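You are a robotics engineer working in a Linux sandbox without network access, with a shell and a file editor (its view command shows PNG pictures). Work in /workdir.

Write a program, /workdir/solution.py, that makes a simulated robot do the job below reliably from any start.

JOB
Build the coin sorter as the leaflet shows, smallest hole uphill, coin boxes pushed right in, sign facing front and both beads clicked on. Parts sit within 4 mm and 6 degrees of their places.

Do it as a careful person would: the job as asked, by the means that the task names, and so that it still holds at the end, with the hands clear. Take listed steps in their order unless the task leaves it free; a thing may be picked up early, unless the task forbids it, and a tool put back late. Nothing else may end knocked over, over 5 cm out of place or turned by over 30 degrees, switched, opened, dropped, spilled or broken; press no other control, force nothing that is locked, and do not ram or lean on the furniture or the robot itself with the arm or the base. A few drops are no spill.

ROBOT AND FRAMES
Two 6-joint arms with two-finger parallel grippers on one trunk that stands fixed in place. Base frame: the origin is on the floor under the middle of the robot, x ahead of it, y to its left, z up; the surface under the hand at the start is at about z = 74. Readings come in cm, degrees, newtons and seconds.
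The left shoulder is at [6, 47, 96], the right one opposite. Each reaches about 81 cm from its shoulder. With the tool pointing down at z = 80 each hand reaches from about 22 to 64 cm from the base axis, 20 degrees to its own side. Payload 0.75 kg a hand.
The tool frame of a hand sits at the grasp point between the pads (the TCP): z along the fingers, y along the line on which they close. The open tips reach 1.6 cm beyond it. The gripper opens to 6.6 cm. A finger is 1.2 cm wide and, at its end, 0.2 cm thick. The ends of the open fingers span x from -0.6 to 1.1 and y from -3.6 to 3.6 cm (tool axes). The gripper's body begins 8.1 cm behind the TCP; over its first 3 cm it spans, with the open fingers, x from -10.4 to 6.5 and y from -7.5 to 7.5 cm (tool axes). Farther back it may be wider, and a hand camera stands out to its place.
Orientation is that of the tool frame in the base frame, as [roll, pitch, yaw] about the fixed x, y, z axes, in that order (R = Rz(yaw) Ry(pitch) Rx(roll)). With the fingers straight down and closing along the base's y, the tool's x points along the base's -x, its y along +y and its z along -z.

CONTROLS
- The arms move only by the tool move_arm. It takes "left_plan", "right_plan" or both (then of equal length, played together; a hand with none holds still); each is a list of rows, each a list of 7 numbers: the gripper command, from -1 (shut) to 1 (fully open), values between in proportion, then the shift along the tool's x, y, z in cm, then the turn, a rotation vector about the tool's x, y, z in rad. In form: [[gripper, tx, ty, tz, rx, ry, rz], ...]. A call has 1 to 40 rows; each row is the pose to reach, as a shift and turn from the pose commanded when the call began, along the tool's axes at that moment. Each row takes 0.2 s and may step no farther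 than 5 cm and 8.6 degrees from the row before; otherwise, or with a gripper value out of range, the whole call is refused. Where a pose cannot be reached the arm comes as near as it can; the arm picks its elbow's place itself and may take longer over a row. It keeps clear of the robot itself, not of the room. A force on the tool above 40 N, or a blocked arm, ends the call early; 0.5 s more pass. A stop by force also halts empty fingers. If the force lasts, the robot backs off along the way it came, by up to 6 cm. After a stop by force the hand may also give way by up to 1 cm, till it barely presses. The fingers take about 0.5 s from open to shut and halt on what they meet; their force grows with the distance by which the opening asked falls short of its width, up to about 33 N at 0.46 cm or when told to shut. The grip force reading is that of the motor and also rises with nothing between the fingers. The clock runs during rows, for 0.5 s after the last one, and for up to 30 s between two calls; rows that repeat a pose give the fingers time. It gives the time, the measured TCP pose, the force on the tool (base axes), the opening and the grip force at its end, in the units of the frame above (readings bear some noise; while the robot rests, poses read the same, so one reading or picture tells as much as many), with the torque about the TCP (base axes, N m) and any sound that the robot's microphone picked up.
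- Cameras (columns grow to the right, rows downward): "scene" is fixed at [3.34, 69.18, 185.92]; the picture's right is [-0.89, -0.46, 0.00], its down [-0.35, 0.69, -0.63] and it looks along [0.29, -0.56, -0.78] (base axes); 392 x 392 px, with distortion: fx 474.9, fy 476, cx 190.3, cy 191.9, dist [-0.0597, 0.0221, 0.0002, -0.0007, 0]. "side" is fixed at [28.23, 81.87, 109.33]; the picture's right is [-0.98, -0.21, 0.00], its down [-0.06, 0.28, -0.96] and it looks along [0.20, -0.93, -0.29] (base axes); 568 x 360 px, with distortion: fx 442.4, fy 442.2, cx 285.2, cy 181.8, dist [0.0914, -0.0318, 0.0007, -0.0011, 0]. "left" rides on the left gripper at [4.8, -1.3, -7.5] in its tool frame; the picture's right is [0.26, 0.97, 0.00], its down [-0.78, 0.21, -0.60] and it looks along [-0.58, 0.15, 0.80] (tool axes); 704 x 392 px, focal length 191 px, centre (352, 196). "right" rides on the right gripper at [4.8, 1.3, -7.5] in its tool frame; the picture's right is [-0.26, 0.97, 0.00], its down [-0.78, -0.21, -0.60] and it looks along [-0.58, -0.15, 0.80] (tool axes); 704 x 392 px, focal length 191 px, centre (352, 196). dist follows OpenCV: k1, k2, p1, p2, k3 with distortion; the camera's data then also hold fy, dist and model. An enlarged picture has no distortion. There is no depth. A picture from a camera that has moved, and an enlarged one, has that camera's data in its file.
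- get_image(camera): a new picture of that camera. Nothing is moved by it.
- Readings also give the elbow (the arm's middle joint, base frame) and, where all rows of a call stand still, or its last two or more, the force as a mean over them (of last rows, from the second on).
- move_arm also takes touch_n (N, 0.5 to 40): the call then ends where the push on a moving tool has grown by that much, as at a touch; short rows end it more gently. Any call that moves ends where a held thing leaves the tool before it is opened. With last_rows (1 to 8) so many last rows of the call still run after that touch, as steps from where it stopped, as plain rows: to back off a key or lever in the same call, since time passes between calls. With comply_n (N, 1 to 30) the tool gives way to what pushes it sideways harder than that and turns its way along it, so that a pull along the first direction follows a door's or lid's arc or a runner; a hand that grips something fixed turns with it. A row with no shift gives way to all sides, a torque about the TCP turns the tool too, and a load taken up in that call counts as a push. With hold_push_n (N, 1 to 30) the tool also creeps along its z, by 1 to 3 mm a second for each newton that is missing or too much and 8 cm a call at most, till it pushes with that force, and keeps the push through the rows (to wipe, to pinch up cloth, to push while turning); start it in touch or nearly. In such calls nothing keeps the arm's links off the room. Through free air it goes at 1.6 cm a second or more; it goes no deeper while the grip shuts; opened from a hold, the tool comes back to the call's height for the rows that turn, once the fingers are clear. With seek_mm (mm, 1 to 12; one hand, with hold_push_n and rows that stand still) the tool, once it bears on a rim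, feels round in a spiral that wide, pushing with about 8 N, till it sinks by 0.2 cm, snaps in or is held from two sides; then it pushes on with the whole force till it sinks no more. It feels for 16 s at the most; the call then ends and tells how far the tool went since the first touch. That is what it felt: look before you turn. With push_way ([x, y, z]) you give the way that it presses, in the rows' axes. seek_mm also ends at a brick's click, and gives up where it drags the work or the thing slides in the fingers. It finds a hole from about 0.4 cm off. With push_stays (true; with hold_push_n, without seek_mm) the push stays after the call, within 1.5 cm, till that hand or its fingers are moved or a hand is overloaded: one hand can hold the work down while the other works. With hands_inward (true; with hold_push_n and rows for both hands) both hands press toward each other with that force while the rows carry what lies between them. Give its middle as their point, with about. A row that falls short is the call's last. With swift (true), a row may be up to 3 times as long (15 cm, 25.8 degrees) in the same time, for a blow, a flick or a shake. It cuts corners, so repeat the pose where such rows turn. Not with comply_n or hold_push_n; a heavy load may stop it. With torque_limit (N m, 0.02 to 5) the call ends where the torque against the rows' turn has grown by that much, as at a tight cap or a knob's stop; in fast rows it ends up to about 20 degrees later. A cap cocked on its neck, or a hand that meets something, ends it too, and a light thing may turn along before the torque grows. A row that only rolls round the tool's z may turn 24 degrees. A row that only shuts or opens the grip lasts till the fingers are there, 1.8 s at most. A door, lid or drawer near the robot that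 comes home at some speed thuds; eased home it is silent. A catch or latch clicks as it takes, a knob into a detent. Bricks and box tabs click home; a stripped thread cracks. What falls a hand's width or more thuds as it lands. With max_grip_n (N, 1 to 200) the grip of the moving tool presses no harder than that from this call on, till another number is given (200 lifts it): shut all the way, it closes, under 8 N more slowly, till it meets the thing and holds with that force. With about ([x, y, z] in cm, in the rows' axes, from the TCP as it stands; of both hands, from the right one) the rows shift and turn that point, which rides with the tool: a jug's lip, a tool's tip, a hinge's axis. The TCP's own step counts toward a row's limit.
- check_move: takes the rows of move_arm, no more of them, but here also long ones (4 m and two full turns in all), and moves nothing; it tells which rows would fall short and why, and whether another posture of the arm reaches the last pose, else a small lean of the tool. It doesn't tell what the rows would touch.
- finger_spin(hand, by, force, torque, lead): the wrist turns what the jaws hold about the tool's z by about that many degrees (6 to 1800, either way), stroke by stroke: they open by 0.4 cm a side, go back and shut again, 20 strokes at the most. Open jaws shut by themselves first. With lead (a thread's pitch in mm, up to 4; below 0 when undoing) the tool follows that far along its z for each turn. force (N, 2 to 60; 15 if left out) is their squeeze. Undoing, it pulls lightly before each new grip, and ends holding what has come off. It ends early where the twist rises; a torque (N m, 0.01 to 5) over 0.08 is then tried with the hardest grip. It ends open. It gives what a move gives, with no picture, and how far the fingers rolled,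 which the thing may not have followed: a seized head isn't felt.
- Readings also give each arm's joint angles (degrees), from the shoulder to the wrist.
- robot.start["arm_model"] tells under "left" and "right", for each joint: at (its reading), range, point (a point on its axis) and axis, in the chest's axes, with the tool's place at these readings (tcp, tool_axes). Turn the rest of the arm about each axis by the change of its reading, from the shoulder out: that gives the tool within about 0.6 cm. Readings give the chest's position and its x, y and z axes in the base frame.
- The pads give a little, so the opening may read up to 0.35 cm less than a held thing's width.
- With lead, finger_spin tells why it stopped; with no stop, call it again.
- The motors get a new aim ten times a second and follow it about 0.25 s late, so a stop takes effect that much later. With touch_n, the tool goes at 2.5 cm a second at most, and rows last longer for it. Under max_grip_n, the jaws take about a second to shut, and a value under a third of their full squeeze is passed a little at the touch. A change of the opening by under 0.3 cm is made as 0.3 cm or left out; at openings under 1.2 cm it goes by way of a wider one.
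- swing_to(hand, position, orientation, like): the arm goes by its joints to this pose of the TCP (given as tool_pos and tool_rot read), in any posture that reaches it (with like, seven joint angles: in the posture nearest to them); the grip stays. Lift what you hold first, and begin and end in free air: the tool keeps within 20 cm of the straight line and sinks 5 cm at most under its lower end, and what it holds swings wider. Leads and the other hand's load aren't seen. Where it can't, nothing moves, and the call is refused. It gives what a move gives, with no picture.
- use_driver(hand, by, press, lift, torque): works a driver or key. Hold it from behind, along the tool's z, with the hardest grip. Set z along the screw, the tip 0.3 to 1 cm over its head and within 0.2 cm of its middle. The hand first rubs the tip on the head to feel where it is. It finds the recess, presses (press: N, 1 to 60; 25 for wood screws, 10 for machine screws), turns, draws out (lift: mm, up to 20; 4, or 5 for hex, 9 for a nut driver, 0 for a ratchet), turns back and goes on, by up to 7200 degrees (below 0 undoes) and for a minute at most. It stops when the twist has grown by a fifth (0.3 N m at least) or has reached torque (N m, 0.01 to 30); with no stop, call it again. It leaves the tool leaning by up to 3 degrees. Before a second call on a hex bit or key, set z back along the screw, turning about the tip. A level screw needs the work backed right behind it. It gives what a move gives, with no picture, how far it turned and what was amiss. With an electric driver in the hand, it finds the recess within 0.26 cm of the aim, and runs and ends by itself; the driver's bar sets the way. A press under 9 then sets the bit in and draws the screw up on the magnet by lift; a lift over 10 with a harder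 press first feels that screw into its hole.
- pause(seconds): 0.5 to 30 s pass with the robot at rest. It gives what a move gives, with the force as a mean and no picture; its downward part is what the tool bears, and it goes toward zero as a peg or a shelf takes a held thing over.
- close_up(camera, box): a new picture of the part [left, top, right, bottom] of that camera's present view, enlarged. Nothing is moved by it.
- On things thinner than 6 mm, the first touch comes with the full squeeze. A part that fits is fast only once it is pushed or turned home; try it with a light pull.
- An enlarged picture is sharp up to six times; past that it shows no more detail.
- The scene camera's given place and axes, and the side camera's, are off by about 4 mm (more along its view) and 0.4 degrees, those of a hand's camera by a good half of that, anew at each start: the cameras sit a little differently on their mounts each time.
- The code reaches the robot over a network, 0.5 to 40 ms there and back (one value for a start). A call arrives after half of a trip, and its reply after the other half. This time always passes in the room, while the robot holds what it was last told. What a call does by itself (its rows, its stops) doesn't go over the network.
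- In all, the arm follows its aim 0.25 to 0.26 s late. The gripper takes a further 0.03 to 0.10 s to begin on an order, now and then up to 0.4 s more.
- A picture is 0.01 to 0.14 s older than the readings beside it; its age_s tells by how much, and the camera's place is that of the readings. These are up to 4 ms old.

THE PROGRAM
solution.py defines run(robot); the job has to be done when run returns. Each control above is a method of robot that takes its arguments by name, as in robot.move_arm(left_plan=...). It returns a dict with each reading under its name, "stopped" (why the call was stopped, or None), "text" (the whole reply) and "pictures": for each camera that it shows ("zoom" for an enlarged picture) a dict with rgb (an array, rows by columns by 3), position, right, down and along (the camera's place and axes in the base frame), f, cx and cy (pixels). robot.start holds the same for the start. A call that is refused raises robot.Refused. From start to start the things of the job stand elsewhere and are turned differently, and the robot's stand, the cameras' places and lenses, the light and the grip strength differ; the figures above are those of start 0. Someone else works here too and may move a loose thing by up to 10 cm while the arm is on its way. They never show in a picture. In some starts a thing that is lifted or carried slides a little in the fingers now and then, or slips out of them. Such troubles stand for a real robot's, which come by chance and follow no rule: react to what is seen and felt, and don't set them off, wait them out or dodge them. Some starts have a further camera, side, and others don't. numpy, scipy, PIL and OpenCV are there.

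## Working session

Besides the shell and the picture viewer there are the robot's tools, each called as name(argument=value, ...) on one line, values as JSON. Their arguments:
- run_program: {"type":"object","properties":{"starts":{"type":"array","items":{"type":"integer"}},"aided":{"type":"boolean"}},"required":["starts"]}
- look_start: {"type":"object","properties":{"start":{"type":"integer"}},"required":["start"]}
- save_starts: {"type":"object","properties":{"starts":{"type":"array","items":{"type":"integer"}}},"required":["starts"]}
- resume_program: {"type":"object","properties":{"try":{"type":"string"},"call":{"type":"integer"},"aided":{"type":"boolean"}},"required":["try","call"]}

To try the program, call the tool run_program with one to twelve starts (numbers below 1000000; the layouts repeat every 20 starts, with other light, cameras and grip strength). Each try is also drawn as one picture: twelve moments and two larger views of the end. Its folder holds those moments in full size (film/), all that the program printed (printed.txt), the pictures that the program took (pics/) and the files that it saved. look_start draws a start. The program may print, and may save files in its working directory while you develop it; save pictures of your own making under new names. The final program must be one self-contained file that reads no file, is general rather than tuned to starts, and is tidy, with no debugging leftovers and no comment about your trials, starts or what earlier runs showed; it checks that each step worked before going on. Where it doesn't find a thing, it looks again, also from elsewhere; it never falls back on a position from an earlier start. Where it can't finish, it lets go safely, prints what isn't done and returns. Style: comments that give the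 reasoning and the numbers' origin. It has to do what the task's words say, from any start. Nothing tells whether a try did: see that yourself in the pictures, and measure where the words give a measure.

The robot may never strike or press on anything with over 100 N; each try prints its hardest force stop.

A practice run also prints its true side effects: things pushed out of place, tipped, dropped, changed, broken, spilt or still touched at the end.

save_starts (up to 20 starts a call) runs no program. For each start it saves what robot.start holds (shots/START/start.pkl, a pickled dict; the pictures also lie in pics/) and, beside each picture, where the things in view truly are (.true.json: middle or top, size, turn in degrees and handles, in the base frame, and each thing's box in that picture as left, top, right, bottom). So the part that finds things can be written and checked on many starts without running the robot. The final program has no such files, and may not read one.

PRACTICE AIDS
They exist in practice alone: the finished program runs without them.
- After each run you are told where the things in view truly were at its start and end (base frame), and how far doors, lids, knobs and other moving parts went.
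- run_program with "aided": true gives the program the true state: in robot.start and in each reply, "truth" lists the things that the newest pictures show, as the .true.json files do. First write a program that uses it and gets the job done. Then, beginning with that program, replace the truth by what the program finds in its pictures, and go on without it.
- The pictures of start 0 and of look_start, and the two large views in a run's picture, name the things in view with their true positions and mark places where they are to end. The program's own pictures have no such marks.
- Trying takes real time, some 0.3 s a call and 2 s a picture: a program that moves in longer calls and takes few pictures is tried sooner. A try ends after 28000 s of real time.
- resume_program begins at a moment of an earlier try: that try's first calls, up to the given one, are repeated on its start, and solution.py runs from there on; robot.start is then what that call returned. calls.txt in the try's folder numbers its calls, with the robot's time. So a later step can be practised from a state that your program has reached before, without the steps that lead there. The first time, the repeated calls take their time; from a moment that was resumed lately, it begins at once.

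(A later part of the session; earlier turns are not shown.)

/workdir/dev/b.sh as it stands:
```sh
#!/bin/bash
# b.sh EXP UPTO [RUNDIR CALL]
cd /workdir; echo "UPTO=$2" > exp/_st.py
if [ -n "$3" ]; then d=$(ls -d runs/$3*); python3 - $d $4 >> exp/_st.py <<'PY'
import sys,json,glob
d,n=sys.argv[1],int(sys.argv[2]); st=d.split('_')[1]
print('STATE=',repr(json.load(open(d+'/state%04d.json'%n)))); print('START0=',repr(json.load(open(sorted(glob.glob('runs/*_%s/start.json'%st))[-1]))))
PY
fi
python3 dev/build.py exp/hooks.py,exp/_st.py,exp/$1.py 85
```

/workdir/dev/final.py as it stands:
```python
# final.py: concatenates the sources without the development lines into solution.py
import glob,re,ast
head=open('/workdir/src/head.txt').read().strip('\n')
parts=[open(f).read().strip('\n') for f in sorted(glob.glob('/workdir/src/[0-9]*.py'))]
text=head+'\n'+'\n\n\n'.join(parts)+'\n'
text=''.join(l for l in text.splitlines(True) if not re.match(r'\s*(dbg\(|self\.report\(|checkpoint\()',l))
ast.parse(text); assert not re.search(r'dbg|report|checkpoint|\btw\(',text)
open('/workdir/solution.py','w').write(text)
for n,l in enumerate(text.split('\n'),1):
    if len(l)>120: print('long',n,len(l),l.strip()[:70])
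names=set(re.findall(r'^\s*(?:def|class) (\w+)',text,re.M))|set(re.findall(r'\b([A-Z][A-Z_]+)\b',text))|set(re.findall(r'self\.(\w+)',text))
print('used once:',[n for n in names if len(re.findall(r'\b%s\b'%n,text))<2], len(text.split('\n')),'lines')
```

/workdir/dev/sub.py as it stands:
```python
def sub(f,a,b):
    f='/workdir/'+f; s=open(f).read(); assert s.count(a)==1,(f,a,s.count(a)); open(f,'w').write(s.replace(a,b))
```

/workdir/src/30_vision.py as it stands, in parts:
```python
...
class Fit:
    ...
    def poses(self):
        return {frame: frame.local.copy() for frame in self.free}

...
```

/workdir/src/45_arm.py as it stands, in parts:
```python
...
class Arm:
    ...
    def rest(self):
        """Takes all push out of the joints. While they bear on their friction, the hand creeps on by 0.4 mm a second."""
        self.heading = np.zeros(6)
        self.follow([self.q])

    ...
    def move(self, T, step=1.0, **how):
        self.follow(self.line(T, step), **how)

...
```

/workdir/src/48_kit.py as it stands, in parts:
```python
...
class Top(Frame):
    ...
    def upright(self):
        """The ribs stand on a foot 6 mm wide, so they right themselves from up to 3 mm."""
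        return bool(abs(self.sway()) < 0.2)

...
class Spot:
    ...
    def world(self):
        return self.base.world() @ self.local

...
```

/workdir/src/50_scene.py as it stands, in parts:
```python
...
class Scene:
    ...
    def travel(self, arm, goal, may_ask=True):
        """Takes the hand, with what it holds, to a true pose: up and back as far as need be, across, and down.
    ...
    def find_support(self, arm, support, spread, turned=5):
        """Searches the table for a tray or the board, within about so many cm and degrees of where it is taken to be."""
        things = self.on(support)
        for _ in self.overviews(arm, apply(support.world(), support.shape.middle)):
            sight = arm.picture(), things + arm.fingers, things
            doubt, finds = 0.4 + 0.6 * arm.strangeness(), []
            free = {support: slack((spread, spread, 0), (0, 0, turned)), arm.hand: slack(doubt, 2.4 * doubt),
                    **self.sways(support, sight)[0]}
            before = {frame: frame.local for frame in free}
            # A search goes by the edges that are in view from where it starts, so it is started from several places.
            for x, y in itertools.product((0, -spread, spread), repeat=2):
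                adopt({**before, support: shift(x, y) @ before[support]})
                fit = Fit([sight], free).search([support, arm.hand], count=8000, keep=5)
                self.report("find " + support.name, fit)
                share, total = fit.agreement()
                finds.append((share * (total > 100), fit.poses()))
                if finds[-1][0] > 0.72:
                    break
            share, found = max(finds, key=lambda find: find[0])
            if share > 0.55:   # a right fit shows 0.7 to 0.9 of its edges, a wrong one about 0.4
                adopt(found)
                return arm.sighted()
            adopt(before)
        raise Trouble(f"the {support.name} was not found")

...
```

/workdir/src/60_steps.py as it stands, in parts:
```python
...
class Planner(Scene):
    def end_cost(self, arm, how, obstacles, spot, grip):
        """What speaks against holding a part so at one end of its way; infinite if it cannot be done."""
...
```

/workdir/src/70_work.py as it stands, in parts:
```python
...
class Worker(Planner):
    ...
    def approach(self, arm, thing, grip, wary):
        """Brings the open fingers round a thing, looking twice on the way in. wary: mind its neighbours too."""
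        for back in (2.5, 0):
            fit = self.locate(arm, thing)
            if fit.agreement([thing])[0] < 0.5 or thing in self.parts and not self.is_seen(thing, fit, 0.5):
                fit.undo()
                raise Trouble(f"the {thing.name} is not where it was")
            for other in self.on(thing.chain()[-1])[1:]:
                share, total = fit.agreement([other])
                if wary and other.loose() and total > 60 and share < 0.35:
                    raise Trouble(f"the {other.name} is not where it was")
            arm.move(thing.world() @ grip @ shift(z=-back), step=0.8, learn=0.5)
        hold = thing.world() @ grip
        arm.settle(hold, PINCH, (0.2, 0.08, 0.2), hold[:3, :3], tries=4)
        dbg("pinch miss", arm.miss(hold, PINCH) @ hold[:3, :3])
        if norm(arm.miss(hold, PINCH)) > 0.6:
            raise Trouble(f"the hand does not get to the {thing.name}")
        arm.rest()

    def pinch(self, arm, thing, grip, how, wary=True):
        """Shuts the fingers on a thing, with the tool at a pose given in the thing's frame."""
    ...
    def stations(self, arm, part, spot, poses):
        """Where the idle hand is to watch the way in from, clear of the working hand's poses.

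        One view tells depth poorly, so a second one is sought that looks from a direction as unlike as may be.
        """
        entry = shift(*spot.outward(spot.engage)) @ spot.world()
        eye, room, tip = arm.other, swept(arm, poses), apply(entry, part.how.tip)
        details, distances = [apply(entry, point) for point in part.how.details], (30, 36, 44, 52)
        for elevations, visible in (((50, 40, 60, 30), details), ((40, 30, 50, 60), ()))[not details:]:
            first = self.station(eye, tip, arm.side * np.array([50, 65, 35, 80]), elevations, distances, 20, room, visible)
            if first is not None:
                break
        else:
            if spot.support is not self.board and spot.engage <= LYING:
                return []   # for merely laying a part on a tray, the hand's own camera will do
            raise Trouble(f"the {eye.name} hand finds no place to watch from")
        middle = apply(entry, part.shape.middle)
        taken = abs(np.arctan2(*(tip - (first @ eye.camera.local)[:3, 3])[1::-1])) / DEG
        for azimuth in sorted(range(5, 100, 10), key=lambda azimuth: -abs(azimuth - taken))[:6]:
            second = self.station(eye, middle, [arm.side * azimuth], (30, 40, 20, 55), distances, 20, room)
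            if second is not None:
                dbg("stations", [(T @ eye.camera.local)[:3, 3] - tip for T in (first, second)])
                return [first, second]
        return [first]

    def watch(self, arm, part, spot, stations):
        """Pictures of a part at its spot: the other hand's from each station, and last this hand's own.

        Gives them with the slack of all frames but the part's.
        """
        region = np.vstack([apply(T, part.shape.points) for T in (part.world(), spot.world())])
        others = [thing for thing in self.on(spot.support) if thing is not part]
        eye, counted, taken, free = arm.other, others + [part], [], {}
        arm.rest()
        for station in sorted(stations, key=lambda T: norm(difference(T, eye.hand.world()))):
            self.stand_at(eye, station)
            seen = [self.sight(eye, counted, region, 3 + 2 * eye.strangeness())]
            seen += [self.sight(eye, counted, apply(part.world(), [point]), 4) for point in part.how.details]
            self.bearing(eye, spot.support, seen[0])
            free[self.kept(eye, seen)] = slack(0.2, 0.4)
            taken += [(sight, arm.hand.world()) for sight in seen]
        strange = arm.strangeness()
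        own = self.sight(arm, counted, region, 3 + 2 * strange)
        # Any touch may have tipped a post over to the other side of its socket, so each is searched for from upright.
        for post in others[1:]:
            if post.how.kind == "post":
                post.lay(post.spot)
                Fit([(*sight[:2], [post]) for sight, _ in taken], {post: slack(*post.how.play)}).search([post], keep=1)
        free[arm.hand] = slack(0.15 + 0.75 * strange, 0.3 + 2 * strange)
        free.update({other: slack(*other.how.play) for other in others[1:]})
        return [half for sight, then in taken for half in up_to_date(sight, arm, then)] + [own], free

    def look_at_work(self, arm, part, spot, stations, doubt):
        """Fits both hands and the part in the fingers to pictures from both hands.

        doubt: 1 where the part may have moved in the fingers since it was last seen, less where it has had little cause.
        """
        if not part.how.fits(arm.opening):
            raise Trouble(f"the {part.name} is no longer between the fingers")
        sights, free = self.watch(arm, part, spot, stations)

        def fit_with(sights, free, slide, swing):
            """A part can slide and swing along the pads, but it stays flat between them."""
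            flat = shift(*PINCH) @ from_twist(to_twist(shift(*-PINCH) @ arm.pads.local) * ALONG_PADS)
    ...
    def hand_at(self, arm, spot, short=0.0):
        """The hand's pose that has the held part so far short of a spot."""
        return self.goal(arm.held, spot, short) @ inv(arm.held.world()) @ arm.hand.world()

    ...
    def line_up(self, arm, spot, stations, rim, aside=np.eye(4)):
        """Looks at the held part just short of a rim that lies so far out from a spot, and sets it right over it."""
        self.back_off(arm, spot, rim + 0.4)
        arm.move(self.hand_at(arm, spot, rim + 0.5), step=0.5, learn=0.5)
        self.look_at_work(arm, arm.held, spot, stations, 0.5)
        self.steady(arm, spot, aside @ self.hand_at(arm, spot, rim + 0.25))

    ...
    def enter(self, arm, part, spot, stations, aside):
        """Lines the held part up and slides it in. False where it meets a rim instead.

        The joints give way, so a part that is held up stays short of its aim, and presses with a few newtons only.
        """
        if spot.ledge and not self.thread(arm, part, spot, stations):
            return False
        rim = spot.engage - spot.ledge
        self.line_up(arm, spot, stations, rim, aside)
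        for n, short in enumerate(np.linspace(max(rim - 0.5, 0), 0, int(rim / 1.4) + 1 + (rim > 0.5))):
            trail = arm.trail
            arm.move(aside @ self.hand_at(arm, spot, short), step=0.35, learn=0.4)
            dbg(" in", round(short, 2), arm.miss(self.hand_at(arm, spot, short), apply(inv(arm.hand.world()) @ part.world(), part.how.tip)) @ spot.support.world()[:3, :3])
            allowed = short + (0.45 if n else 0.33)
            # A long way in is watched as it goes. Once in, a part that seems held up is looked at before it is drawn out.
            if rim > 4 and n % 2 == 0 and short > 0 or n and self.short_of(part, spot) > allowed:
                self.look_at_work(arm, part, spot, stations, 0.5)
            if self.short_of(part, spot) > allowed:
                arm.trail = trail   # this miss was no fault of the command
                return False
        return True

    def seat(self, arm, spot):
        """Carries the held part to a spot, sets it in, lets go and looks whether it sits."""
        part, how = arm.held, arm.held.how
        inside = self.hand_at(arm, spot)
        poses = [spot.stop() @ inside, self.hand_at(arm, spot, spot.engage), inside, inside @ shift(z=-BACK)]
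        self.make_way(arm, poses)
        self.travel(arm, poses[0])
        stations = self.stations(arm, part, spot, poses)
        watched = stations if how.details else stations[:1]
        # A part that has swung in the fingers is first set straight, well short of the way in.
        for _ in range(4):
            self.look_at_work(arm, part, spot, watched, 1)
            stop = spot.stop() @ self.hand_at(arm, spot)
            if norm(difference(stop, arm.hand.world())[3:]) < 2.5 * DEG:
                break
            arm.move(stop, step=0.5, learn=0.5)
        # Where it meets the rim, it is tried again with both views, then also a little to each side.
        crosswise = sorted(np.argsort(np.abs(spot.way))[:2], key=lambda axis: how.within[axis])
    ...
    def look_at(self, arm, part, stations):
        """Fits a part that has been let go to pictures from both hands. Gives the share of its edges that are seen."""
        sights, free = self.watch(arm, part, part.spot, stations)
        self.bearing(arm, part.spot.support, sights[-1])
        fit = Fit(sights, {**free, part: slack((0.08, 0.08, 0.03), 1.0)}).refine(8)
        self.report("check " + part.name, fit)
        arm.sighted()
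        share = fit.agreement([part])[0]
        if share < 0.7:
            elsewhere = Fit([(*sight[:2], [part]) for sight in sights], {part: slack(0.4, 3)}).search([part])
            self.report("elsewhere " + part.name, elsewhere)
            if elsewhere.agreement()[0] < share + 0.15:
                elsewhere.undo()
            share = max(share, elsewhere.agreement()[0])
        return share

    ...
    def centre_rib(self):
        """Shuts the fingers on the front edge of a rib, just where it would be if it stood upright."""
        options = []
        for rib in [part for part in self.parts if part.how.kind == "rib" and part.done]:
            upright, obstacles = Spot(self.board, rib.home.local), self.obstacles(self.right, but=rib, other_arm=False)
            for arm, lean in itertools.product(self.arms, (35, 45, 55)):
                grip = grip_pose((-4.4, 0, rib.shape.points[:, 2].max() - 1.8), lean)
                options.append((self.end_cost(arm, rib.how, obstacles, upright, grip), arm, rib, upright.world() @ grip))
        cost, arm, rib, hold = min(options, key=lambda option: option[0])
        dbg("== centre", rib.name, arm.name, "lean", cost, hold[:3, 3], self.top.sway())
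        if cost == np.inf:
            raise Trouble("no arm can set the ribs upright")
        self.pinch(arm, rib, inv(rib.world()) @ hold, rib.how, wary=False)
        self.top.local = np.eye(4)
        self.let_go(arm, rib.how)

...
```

```bash
cd /workdir; awk '/^== sign/{p=1} p' runs/046_start14/log.txt | grep -v "bearing [01]" | cut -c1-210 | head -120
```

```text
== sign right lean 50 [ 0.  -2.   2.8] to [ 6.9   0.   13.78]
  #405 locate sign 0.76/428 right h[ 0.02 0.06 0.04 0.2  0.04 -0.09] sign[-0.04 0.01 -0.03 -0.01 -0.32 0.07] sign 0.91/162
  #407 locate sign 0.77/291 right h[ 0.  0.01 0.01 0.06 -0.04 0.01] sign[-0.02 0.02 -0.  0.09 -0.12 0.12] sign 0.88/113
pinch miss [0.01 0.01 0.1 ]
opening 1.48
stations [array([-15.89,  16.45,  19.32]), array([-28.08,   0.85,  12.55])]
  #410 search sign 0.78/1476 right h[-0.32 -0.12 0.09 -0.1  0.27 -0.19] pads[ 0.19 0.01 -0.04 -0.26 -0.28 -0.08] sign 0.77/1251
  #411 work sign 0.85/3059 right h[ 0.09 -0.17 0.02 -0.48 -0.26 0.12] pads[ 0.01 -0.03 0.02 -0.57 0.21 0.47] sign 0.79/1253
  #414 work sign 0.85/3174 right h[ 0.01 0.03 -0.04 -0.08 0.06 -0.05] pads[-0.01 -0.03 0.02 -0.46 0.01 0.45] sign 0.80/1322
settled [-0.   -0.01  0.11] [-0.05 -0.01  0.11] [ 0.07 -0.01  0.  ] [0.26 0.21 0.  ]
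 peg [ 0.1  -0.01 -0.19]
 splay -0.006617096080463902 0.2089913310141851 -0.3478042135473245
settled [ 0.02 -0.01  0.  ] [ 0.01 -0.01 -0.01] [ 0.07 -0.01  0.  ] [0.26 0.21 0.  ]
  #417 work sign 0.85/3257 right h[0.03 0.04 0.  0.14 0.12 0.05] pads[ 0.02 -0.04 -0.04 -0.37 -0.03 0.45] sign 0.80/1341
settled [-0.04 -0.04 -0.27] [ 0.03 -0.04 -0.29] [ 0.06 -0.02  0.  ] [ 0.06 -0.01  0.  ]
 in 4.42 [-0.05 -0.06  0.14]
  #420 work sign 0.85/3344 right h[-0.05 -0.1  0.08 -0.11 0.09 -0.09] pads[-0.01 -0.03 -0.01 -0.34 -0.1  0.4 ] sign 0.79/1359
 peg [-0.   -0.04  0.28]
  #423 work sign 0.85/3253 right h[ 0.02 -0.06 -0.03 -0.07 -0.06 -0.02] pads[ 0.02 -0.04 -0.  -0.38 0.12 0.41] sign 0.80/1330
settled [-0.01 -0.04 -0.07] [ 0.01 -0.04 -0.08] [0.05 0.01 0.  ] [0.05 0.01 0.  ]
 in 4.42 [-0.04 -0.03  0.25]
  #426 work sign 0.85/3331 right h[-0.03 0.01 0.05 -0.18 0.  0.11] pads[ 0.01 -0.02 -0.03 -0.09 -0.02 0.2 ] sign 0.79/1357
 peg [ 0.07 -0.04  0.24]
  #429 work sign 0.85/3285 right h[-0.02 0.01 -0.  0.11 0.06 -0.06] pads[-0.01 -0.02 0.01 -0.17 -0.03 0.26] sign 0.81/1337
settled [0.02 0.01 0.  ] [-0.02  0.01 -0.02] [0.06 0.02 0.  ] [0.07 0.01 0.  ]
 in 4.42 [0.09 0.02 0.14]
  #432 work sign 0.85/3332 right h[-0.01 0.03 0.03 0.07 -0.04 0.01] pads[-0.01 -0.03 0.01 -0.3 -0.05 0.32] sign 0.80/1370
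 peg [ 0.06 -0.01 -0.11]
  #435 work sign 0.85/3283 right h[ 0.04 -0.03 -0.02 -0.02 -0.03 -0.08] pads[ 0.01 -0.04 0.01 -0.3  0.16 0.42] sign 0.80/1338
settled [-0.03  0.03 -0.02] [-0.02  0.02  0.01] [0.27 0.03 0.  ] [0.15 0.02 0.  ]
 in 4.42 [-0.12  0.08  0.4 ]
  #438 work sign 0.85/3310 right h[ 0.04 -0.  0.06 -0.05 -0.16 0.13] pads[-0.06 -0.02 -0.06 -0.16 0.62 0.24] sign 0.80/1351
 peg [ 0.08 -0.05  0.21]
  #441 work sign 0.85/3261 right h[ 0.03 0.05 -0.07 0.1 -0.01 0.04] pads[-0.  -0.03 0.01 -0.26 0.05 0.31] sign 0.81/1341
settled [-0.13 -0.05 -0.21] [-0.15 -0.05 -0.22] [ 0.12 -0.01  0.  ] [0.08 0.02 0.  ]
 in 4.42 [0.15 0.13 0.32]
  #444 search sign 0.76/1584 right h[-0.18 0.11 -0.03 0.32 0.47 -0.28] pads[ 0.09 -0.03 0.07 -0.24 1.17 -0.07] sign 0.74/1360
  #445 work sign 0.85/3320 right h[ 0.  -0.05 0.01 -0.17 0.01 -0. ] pads[ 0.04 -0.07 0.01 -0.41 -0.01 0.46] sign 0.79/1360
 peg [ 0.   -0.01 -0.14]
  #448 work sign 0.85/3268 right h[ 0.08 -0.06 -0.08 -0.11 0.03 0.04] pads[-0.01 -0.07 -0.  -0.3  0.04 0.44] sign 0.79/1341
settled [0.02 0.05 0.06] [0.03 0.05 0.09] [ 0.19 -0.01  0.  ] [0.07 0.01 0.  ]
 in 4.42 [ 0.02 -0.01 -0.01]
  #451 work sign 0.85/3348 right h[-0.01 0.02 0.01 0.17 0.06 0.03] pads[-0.01 -0.07 0.01 -0.41 -0.04 0.53] sign 0.79/1359
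 in 3.32 [-0.01 -0.05 -0.09]
 in 2.21 [-0.02 -0.07  0.03]
  #454 work sign 0.86/3696 right h[ 0.11 -0.05 -0.04 -0.16 0.  0.09] pads[-0.02 -0.04 -0.01 -0.01 0.02 0.27] sign 0.81/1362
 in 1.11 [ 0.08 -0.12 -0.07]
 in 0.0 [ 0.04 -0.14  0.1 ]
  #457 search sign 0.78/1529 right h[ 0.03 0.16 0.07 0.57 -0.17 0.11] pads[-0.22 0.  -0.08 0.05 0.45 0.09] sign 0.77/1302
  #458 work sign 0.86/4000 right h[ 0.06 -0.11 0.13 -0.61 -0.26 0.16] pads[ 0.03 -0.01 -0.04 0.18 -0.1 -0.04] sign 0.83/1296
seen [-0.02 0.  0.11 0.24 -0.04 -0.08]
  #462 check sign 0.85/4809 right h[-0.05 0.01 -0.03 0.09 0.23 0.05] sign[-0.  0.02 0.06 0.06 0.38 -0.12] sign 0.83/1638
left at [ 0.01 0.02 0.06 0.05 0.38 -0.12] 0.8261802752329337
-- checkpoint 1392 clock 2300 cpu 383
== right bead right lean 50 [0.  0.  1.1] to [ 6.9 -7.5 18.7]
  #464 locate right bead 0.72/316 right h[ 0.02 -0.07 -0.09 -0.24 -0.03 -0.03] right b[-0.08 -0.06 -0.05 0.06 -0.23 0.11] right bead 0.89/49
  #465 bearing doubtful 0.60/257 right h[ 0.01 0.01 0.07 -0.04 -0.19 -0.17] left tr[ 0.  -0.  0.  -0.  0.  -0.01]
  #467 locate right bead 0.60/246 right h[ 0.  -0.02 -0.01 -0.03 -0.  0. ] right b[ 0.05 -0.03 -0.04 0.09 0.18 -0.2 ] right bead 0.89/39
pinch miss [ 0.11 -0.06  0.03]
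opening 1.66
stations [array([-21.16,  22.73,  18.07]), array([-4.04, 27.8 , 11.25])]
  #470 search right bead 0.82/335 right h[ 0.01 0.14 0.16 -0.04 0.31 -0.87] pads[-0.04 -0.04 0.02 0.08 1.79 -0.21] right bead 0.83/157
  #471 work right bead 0.87/910 right h[-0.02 0.01 0.  -0.12 0.03 -0.09] pads[ 0.01 -0.04 -0.01 0.07 0.3 -0.17] right bead 0.84/156
  #474 search right bead 0.79/346 right h[ 0.1  0.01 0.  -0.11 0.14 -0.02] pads[-0.01 -0.04 0.01 0.12 -0.27 -0.25] right bead 0.79/161
  #475 work right bead 0.86/891 right h[-0.01 0.  0.01 0.1  0.06 0. ] pads[-0.  -0.04 0.01 0.1  0.3 -0.22] right bead 0.81/163
  #478 work right bead 0.86/944 right h[ 0.04 0.03 -0.09 -0.34 0.1  0.06] pads[-0.02 -0.05 0.02 -0.02 -1.8 -0.04] right bead 0.81/174
settled [-0.02 -0.01  0.07]
 in 0.3 [ 0.03 -0.07  0.13]
 in 0.0 [ 0.01 -0.03  0.08]
  #481 search right bead 0.81/327 right h[ 0.05 -0.03 -0.07 -0.24 -0.03 0.13] pads[-0.01 -0.05 0.01 -0.15 -1.14 -0.04] right bead 0.80/184
  #482 work right bead 0.87/875 right h[ 0.01 0.  0.02 -0.1 -0.03 0.07] pads[-0.01 -0.05 0.02 -0.06 -0.13 -0.11] right bead 0.81/184
seen [ 0.15 -0.02 0.11 -0.21 -1.7  0.47]
  #486 check right bead 0.88/1101 right h[-0.06 -0.15 -0.01 -0.83 0.18 -0.57] right b[-0.04 -0.06 0.08 -0.38 -0.04 0.46] right bead 0.95/341
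left at [ 0.02 -0.06 0.08 -0.38 -0.05 0.46] 0.9492330445798678
click_on right [  47.18   29.74   96.57 -105.37   48.42  128.99]
stations [array([-21.16,  22.73,  18.07]), array([-4.04, 27.8 , 11.25])]
  #489 check right bead 0.90/501 right h[-0.02 -0.03 0.  -0.4  0.31 0.18] right b[-0.  -0.02 0.02 -0.26 -0.35 0. ] right bead 0.89/176
  #492 check right bead 0.91/568 right h[-0.02 -0.01 0.01 0.04 -0.17 -0.17] right b[ 0.02 -0.02 0.01 0.16 0.19 -0.07] right bead 0.97/152
press 3 [ 0.06 0.08 -0.08 -0.03 -0.27 -0.06] force [0.2, -0.7, 10.6] 0.0
press 5 [ 0.06 0.09 -0.1 -0.22 -0.24 0.05] force [0.3, 1.4, 12.0] 0.0
press 7 [ 0.07 0.13 -0.13 -0.39 -0.4  0.28] force [0.9, 2.5, 15.8] 0.0
   TEXT 1480 ['heard: snap']
press 9 [ 0.05 0.17 -0.22 -0.37 -0.38 0.48] force [2.6, 3.9, 18.3] 0.0
-- checkpoint 1481 clock 2456 cpu 410
== left bead left lean 45 [0.  0.  1.1] to [ 6.9  7.5 18.7]
  #494 locate left bead 0.95/224 left ha[ 0.04 -0.01 -0.04 -0.02 -0.09 0.01] left be[-0.02 -0.01 -0.01 -0.13 0.12 -0.01] left bead 0.98/47
  #496 locate left bead 0.85/184 left ha[-0.02 0.01 0.01 0.02 0.07 -0.01] left be[ 0.01 0.  0.  -0.27 0.58 -0.02] left bead 0.95/55
pinch miss [-0.01  0.03 -0.15]
opening 1.66
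stations [array([-15.53, -16.58,  19.11]), array([-30.84,  -1.45,  18.78])]
  #499 search left bead 0.72/556 left ha[-0.22 -0.2  0.45 -0.16 0.12 0.29] pads[-0.05 -0.02 -0.32 0.07 4.17 -0.08] left bead 0.73/127
  #500 work left bead 0.85/1537 left ha[ 0.01 -0.03 -0.12 -0.2  0.04 0.02] pads[-0.1  0.03 0.22 -0.03 0.05 0.03] left bead 0.76/134
  #503 search left bead 0.80/508 left ha[-0.01 0.16 0.22 0.18 -0.15 -0. ] pads[ 0.01 0.01 -0.02 -0.17 0.11 0.17] left bead 0.73/161
  #504 work left bead 0.83/1344 left ha[-0.02 -0.09 -0.07 -0.28 0.11 -0.03] pads[-0.04 0.04 0.07 -0.13 -0.27 0.12] left bead 0.76/156
  #507 work left bead 0.84/1421 left ha[ 0.04 -0.02 -0.13 -0.31 0.49 -0.41] pads[-0.02 0.06 0.03 0.35 -0.31 -0.37] left bead 0.83/175
settled [-0.04 -0.02  0.05]
 in 0.3 [-0.01 -0.12  0.05]
 in 0.0 [-0.03 -0.17  0.13]
  #510 search left bead 0.81/471 left ha[ 0.02 -0.21 -0.06 -0.1 -0.1 -0.05] pads[ 0.  0.05 0.01 -0.03 -0.28 0.01] left bead 0.75/169
  #511 work left bead 0.83/1337 left ha[-0.07 -0.02 -0.  -0.14 0.29 0.05] pads[ 0.01 0.04 -0.02 -0.05 0.14 0.1 ] left bead 0.75/170
seen [ 0.06 -0.16 0.31 0.43 -1.15 0.26]
Mishap: the left bead does not go right in.
  #512 find board 0.81/697 board[-0.37 0.33 -0.  0.  -0.  -0.3 ] right h[-0.05 -0.05 -0.06 0.12 -0.03 -0.05] SWAY -0.17
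rethink 0.017925195342508006 [ 6.9  7.5 18.7]
stations [array([-15.53, -16.58,  19.11]), array([  1.19, -27.85,  11.1 ])]
  #515 search left bead 0.81/786 left ha[ 0.24 -0.04 -0.  0.26 0.03 0.12] pads[ 0.06 0.02 -0.14 0.2 -0.84 -0.37] left bead 0.63/221
  #516 work left bead 0.86/1594 left ha[ 0.  -0.04 0.05 -0.06 -0.03 -0.01] pads[-0.  0.02 0.03 0.26 0.76 -0.47] left bead 0.89/218
  #519 work left bead 0.87/1685 left ha[ 0.08 0.02 -0.06 -0.05 -0.12 -0.07] pads[-0.01 0.03 0.01 0.21 0.9 -0.35] left bead 0.88/253
settled [-0.03  0.04 -0.13]
 in 0.3 [-0.06 -0.06 -0.09]
 in 0.0 [-0.01 -0.14  0.13]
  #522 search left bead 0.80/554 left ha[-0.05 -0.18 0.12 -0.42 -0.23 -0.05] pads[-0.  0.04 -0.07 0.12 0.58 -0.52] left bead 0.77/251
  #523 work left bead 0.84/1666 left ha[ 0.05 0.12 -0.01 0.25 -0.02 -0.04] pads[-0.01 0.03 0.02 -0.22 0.84 -0.03] left bead 0.88/251
seen [ 0.22 0.04 0.17 1.32 -0.12 0.25]
  #527 check left bead 0.88/1988 left ha[-0.03 -0.13 0.16 -0.15 -0.2  0.39] left be[-0.03 -0.12 0.06 0.17 0.09 -0.13] left bead 0.95/345
left at [ 0.03 0.02 0.06 0.16 -0.1 -0.13] 0.9533505547447977
click_on left [  27.74   47.33   63.44   94.75   57.93 -107.19]
stations [array([-15.53, -16.58,  19.11]), array([  1.19, -27.85,  11.1 ])]
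  #530 check left bead 0.90/789 left ha[ 0.01 -0.02 0.01 0.02 -0.05 0.04] left be[ 0.01 -0.  -0.01 0.59 -0.51 0.06] left bead 0.90/239
  #533 check left bead 0.91/776 left ha[-0.  -0.  0.  -0.03 0.06 -0.11] left be[-0.  -0.01 0.01 -0.53 0.  0. ] left bead 0.90/185
```

```bash
cd /workdir; cat > /tmp/ed7.py <<'E'
import sys; sys.path.insert(0,'dev')
from sub import sub
W='src/70_work.py'
sub(W,'''        arm.rest()
        for station in sorted(''','''        for station in sorted(''')
sub(W,'''        arm.move(self.hand_at(arm, spot, rim + 0.5), step=0.5, learn=0.5)
''','''        arm.move(self.hand_at(arm, spot, rim + 0.5), step=0.5, learn=0.5)
        arm.rest()
''')
sub(W,'''        self.travel(arm, poses[0])
        stations = self.stations(arm, part, spot, poses)
        watched''','''        self.travel(arm, poses[0])
        arm.rest()
        stations = self.stations(arm, part, spot, poses)
        watched''')
sub(W,'''        sights, free = self.watch(arm, part, part.spot, stations)
''','''        arm.rest()
        sights, free = self.watch(arm, part, part.spot, stations)
''')
E
python3 /tmp/ed7.py; python3 dev/final.py; cp -r src /tmp/src_batchA; grep -n "Mishap: the right bead" -B8 -A14 runs/046_start16/log.txt | cut -c1-200
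```

```text
long 329 121 own([(-0.12, -0.045, 1.6), (0.88, -0.045, 1.6), (0.88, 0.1, 1.6), (-0.
long 981 121 """Takes all push out of the joints. While they bear on their friction
long 1489 121 """Searches the table for a tray or the board, within about so many cm
long 1879 123 first = self.station(eye, tip, arm.side * np.array([50, 65, 35, 80]), 
long 1923 121 doubt: 1 where the part may have moved in the fingers since it was las
long 2021 122 # A long way in is watched as it goes. Once in, a part that seems held
long 2225 121 options.append((self.end_cost(arm, rib.how, obstacles, upright, grip),
used once: ['RGB', 'BORDER_REPLICATE', 'INTER_LINEAR', 'MORPH_ELLIPSE', 'TCP'] 2298 lines
742-  #448 bearing 0.84/1027 left ha[ 0.12 -0.02 0.2  0.04 -0.25 -0.03] board[ 0.12 0.09 0.  0.  0.  -0.22]
743-  #449 bearing 0.78/783 right h[ 0.12 -0.01 0.02 0.  -0.63 -0.04] board[-0.  0.01 0.  -0.  -0.  0. ]
744-  #450 check sign 0.86/5185 right h[-0.12 -0.03 -0.05 -0.03 0.49 -0. ] sign[0.01 0.09 0.07 0.02 0.53 0.12] sign 0.83/1706
745-left at [0.03 0.09 0.07 0.03 0.53 0.12] 0.8268695382325976
746--- checkpoint 1267 clock 2176 cpu 367
747-== right bead left lean 50 [0.  0.  1.1] to [ 0.   11.8  15.54]
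748-  #451 bearing 0.57/418 left ha[ 0.05 -0.2 -0.1 -0.74 -0.28 0.39] left tr[ 0.  0.01 -0.  -0.  0.  -0.02]
749-  #452 locate right bead 0.55/421 left ha[ 0.  -0.01 0.  -0.06 -0.  0.01] right b[ 0. 0. 0. -0. 0. 0.] right bead 0.00/48
750:Mishap: the right bead is not where it was.
751-  #453 find left tray 0.78/114 left tr[ 0.  -0.29 -0.  0.  -0.  -0.55] left ha[-0.04 0.02 -0.13 0.14 0.21 -0.21]
752-  #454 stock right bead 0.52/235 left ha[-0.06 -0.08 -0.  -0.15 0.06 0.18] right b[ 0. 0. 0. -0. 0. 0.] right bead 0.00/84
753-  #455 stock left bead 0.48/172 left ha[-0.03 0.01 -0.07 -0.06 0.01 0.01] left be[-0.  0.02 -0.  -0.11 0.  -0.12] left bead 0.99/77
754-   mark left bead 0.99 77
755-  #456 bearing 0.73/342 left ha[-0.02 -0.04 -0.24 0.42 -0.11 -0.04] left tr[ 0. 0. -0. 0. -0. 0.]
756-  #457 stock right bead 0.51/332 left ha[ 0.11 -0.  0.05 -0.07 -0.17 0.18] right b[ 0. 0. 0. -0. 0. 0.] right bead 0.00/56
757-   mark right bead 0.96 20
758-   mark right bead 0.95 20
759-   mark right bead 0.98 23
760-   mark right bead 0.97 23
761-   mark right bead 0.98 23
762-   mark right bead 0.95 20
763-   mark right bead 0.98 23
764-  #458 find right bead 0 0.98/23 right b[ 8.63 -0.75 -0.  -0.  -0.  -8.13] right bead 0.98/23
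```

```bash
cd /workdir; free -m; grep -n "own(\[(-0.12, -0.045" -B2 -A3 src/20_shapes.py; cat > /tmp/ed8.py <<'E'
import sys; sys.path.insert(0,'dev')
from sub import sub
W='src/70_work.py'
sub('src/45_arm.py','Takes all push out of the joints. While they bear on their friction, the hand creeps on by 0.4 mm a second.','Takes all push out of the joints. While they bear on their friction, the hand creeps by 0.4 mm a second.')
sub('src/50_scene.py','Searches the table for a tray or the board, within about so many cm and degrees of where it is taken to be.','Searches the table for a tray or the board, within about so many cm and degrees of its supposed place.')
sub(W,'''        for elevations, visible in (((50, 40, 60, 30), details), ((40, 30, 50, 60), ()))[not details:]:
            first = self.station(eye, tip, arm.side * np.array([50, 65, 35, 80]), elevations, distances, 20, room, visible)
''','''        azimuths = arm.side * np.array([50, 65, 35, 80])
        for elevations, visible in (((50, 40, 60, 30), details), ((40, 30, 50, 60), ()))[not details:]:
            first = self.station(eye, tip, azimuths, elevations, distances, 20, room, visible)
''')
sub(W,'doubt: 1 where the part may have moved in the fingers since it was last seen, less where it has had little cause.','doubt: 1 where the part may have moved in the fingers since it was last seen, less where it had little cause.')
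sub(W,'# A long way in is watched as it goes. Once in, a part that seems held up is looked at before it is drawn out.','# A long way in is watched as it goes. Once in, a part that seems held up is looked at before it comes out.')
sub(W,'''                options.append((self.end_cost(arm, rib.how, obstacles, upright, grip), arm, rib, upright.world() @ grip))
''','''                cost = self.end_cost(arm, rib.how, obstacles, upright, grip)
                options.append((cost, arm, rib, upright.world() @ grip))
''')
E
python3 /tmp/ed8.py
```

```text
               total        used        free      shared  buff/cache   available
Mem:            3984         333        3624          13         277        3651
Swap:              0           0           0
137-
138-    shape = Shape().loft(own([(-2.03, 0.5, -3.6), (1.87, 0.46, -3.6), (1.87, 2.56, -3.6), (-2.03, 2.36, -3.6)]),
139:                         own([(-0.12, -0.045, 1.6), (0.88, -0.045, 1.6), (0.88, 0.1, 1.6), (-0.12, 0.1, 1.6)]), "finger")
140-    for outline in ([(1.9, -3.3), (2.6, -4.0), (2.85, -4.9), (2.6, -5.7), (2.1, -6.1)],
141-                    [(-2.1, -3.4), (1.9, -3.4), (-3, -6), (2.1, -6), (-3, -9), (2.1, -9)]):
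142-        shape.hull(own([(x, y, z) for x, z in outline for y in (0.4, 2.7)]), "finger")
```

```bash
cd /workdir; python3 - <<'E'
import sys; sys.path.insert(0,'dev')
from sub import sub
sub('src/20_shapes.py','''(0.88, 0.1, 1.6), (-0.12, 0.1, 1.6)]), "finger")''','''(0.88, 0.1, 1.6), (-0.12, 0.1, 1.6)]),
                         "finger")''')
sub('src/head.txt','''in is lined up anew; what is not where it was is searched for.''','''in is lined up anew, what is not where it was is searched for, and ribs that have come to lean are set upright.''')
E
python3 dev/final.py; cp solution.py /tmp/final_A.py; rm -rf /tmp/src_batchA; cp -r src /tmp/src_batchA; dev/b.sh e5 19
```

```text
used once: ['RGB', 'INTER_LINEAR', 'BORDER_REPLICATE', 'TCP', 'MORPH_ELLIPSE'] 2301 lines
```

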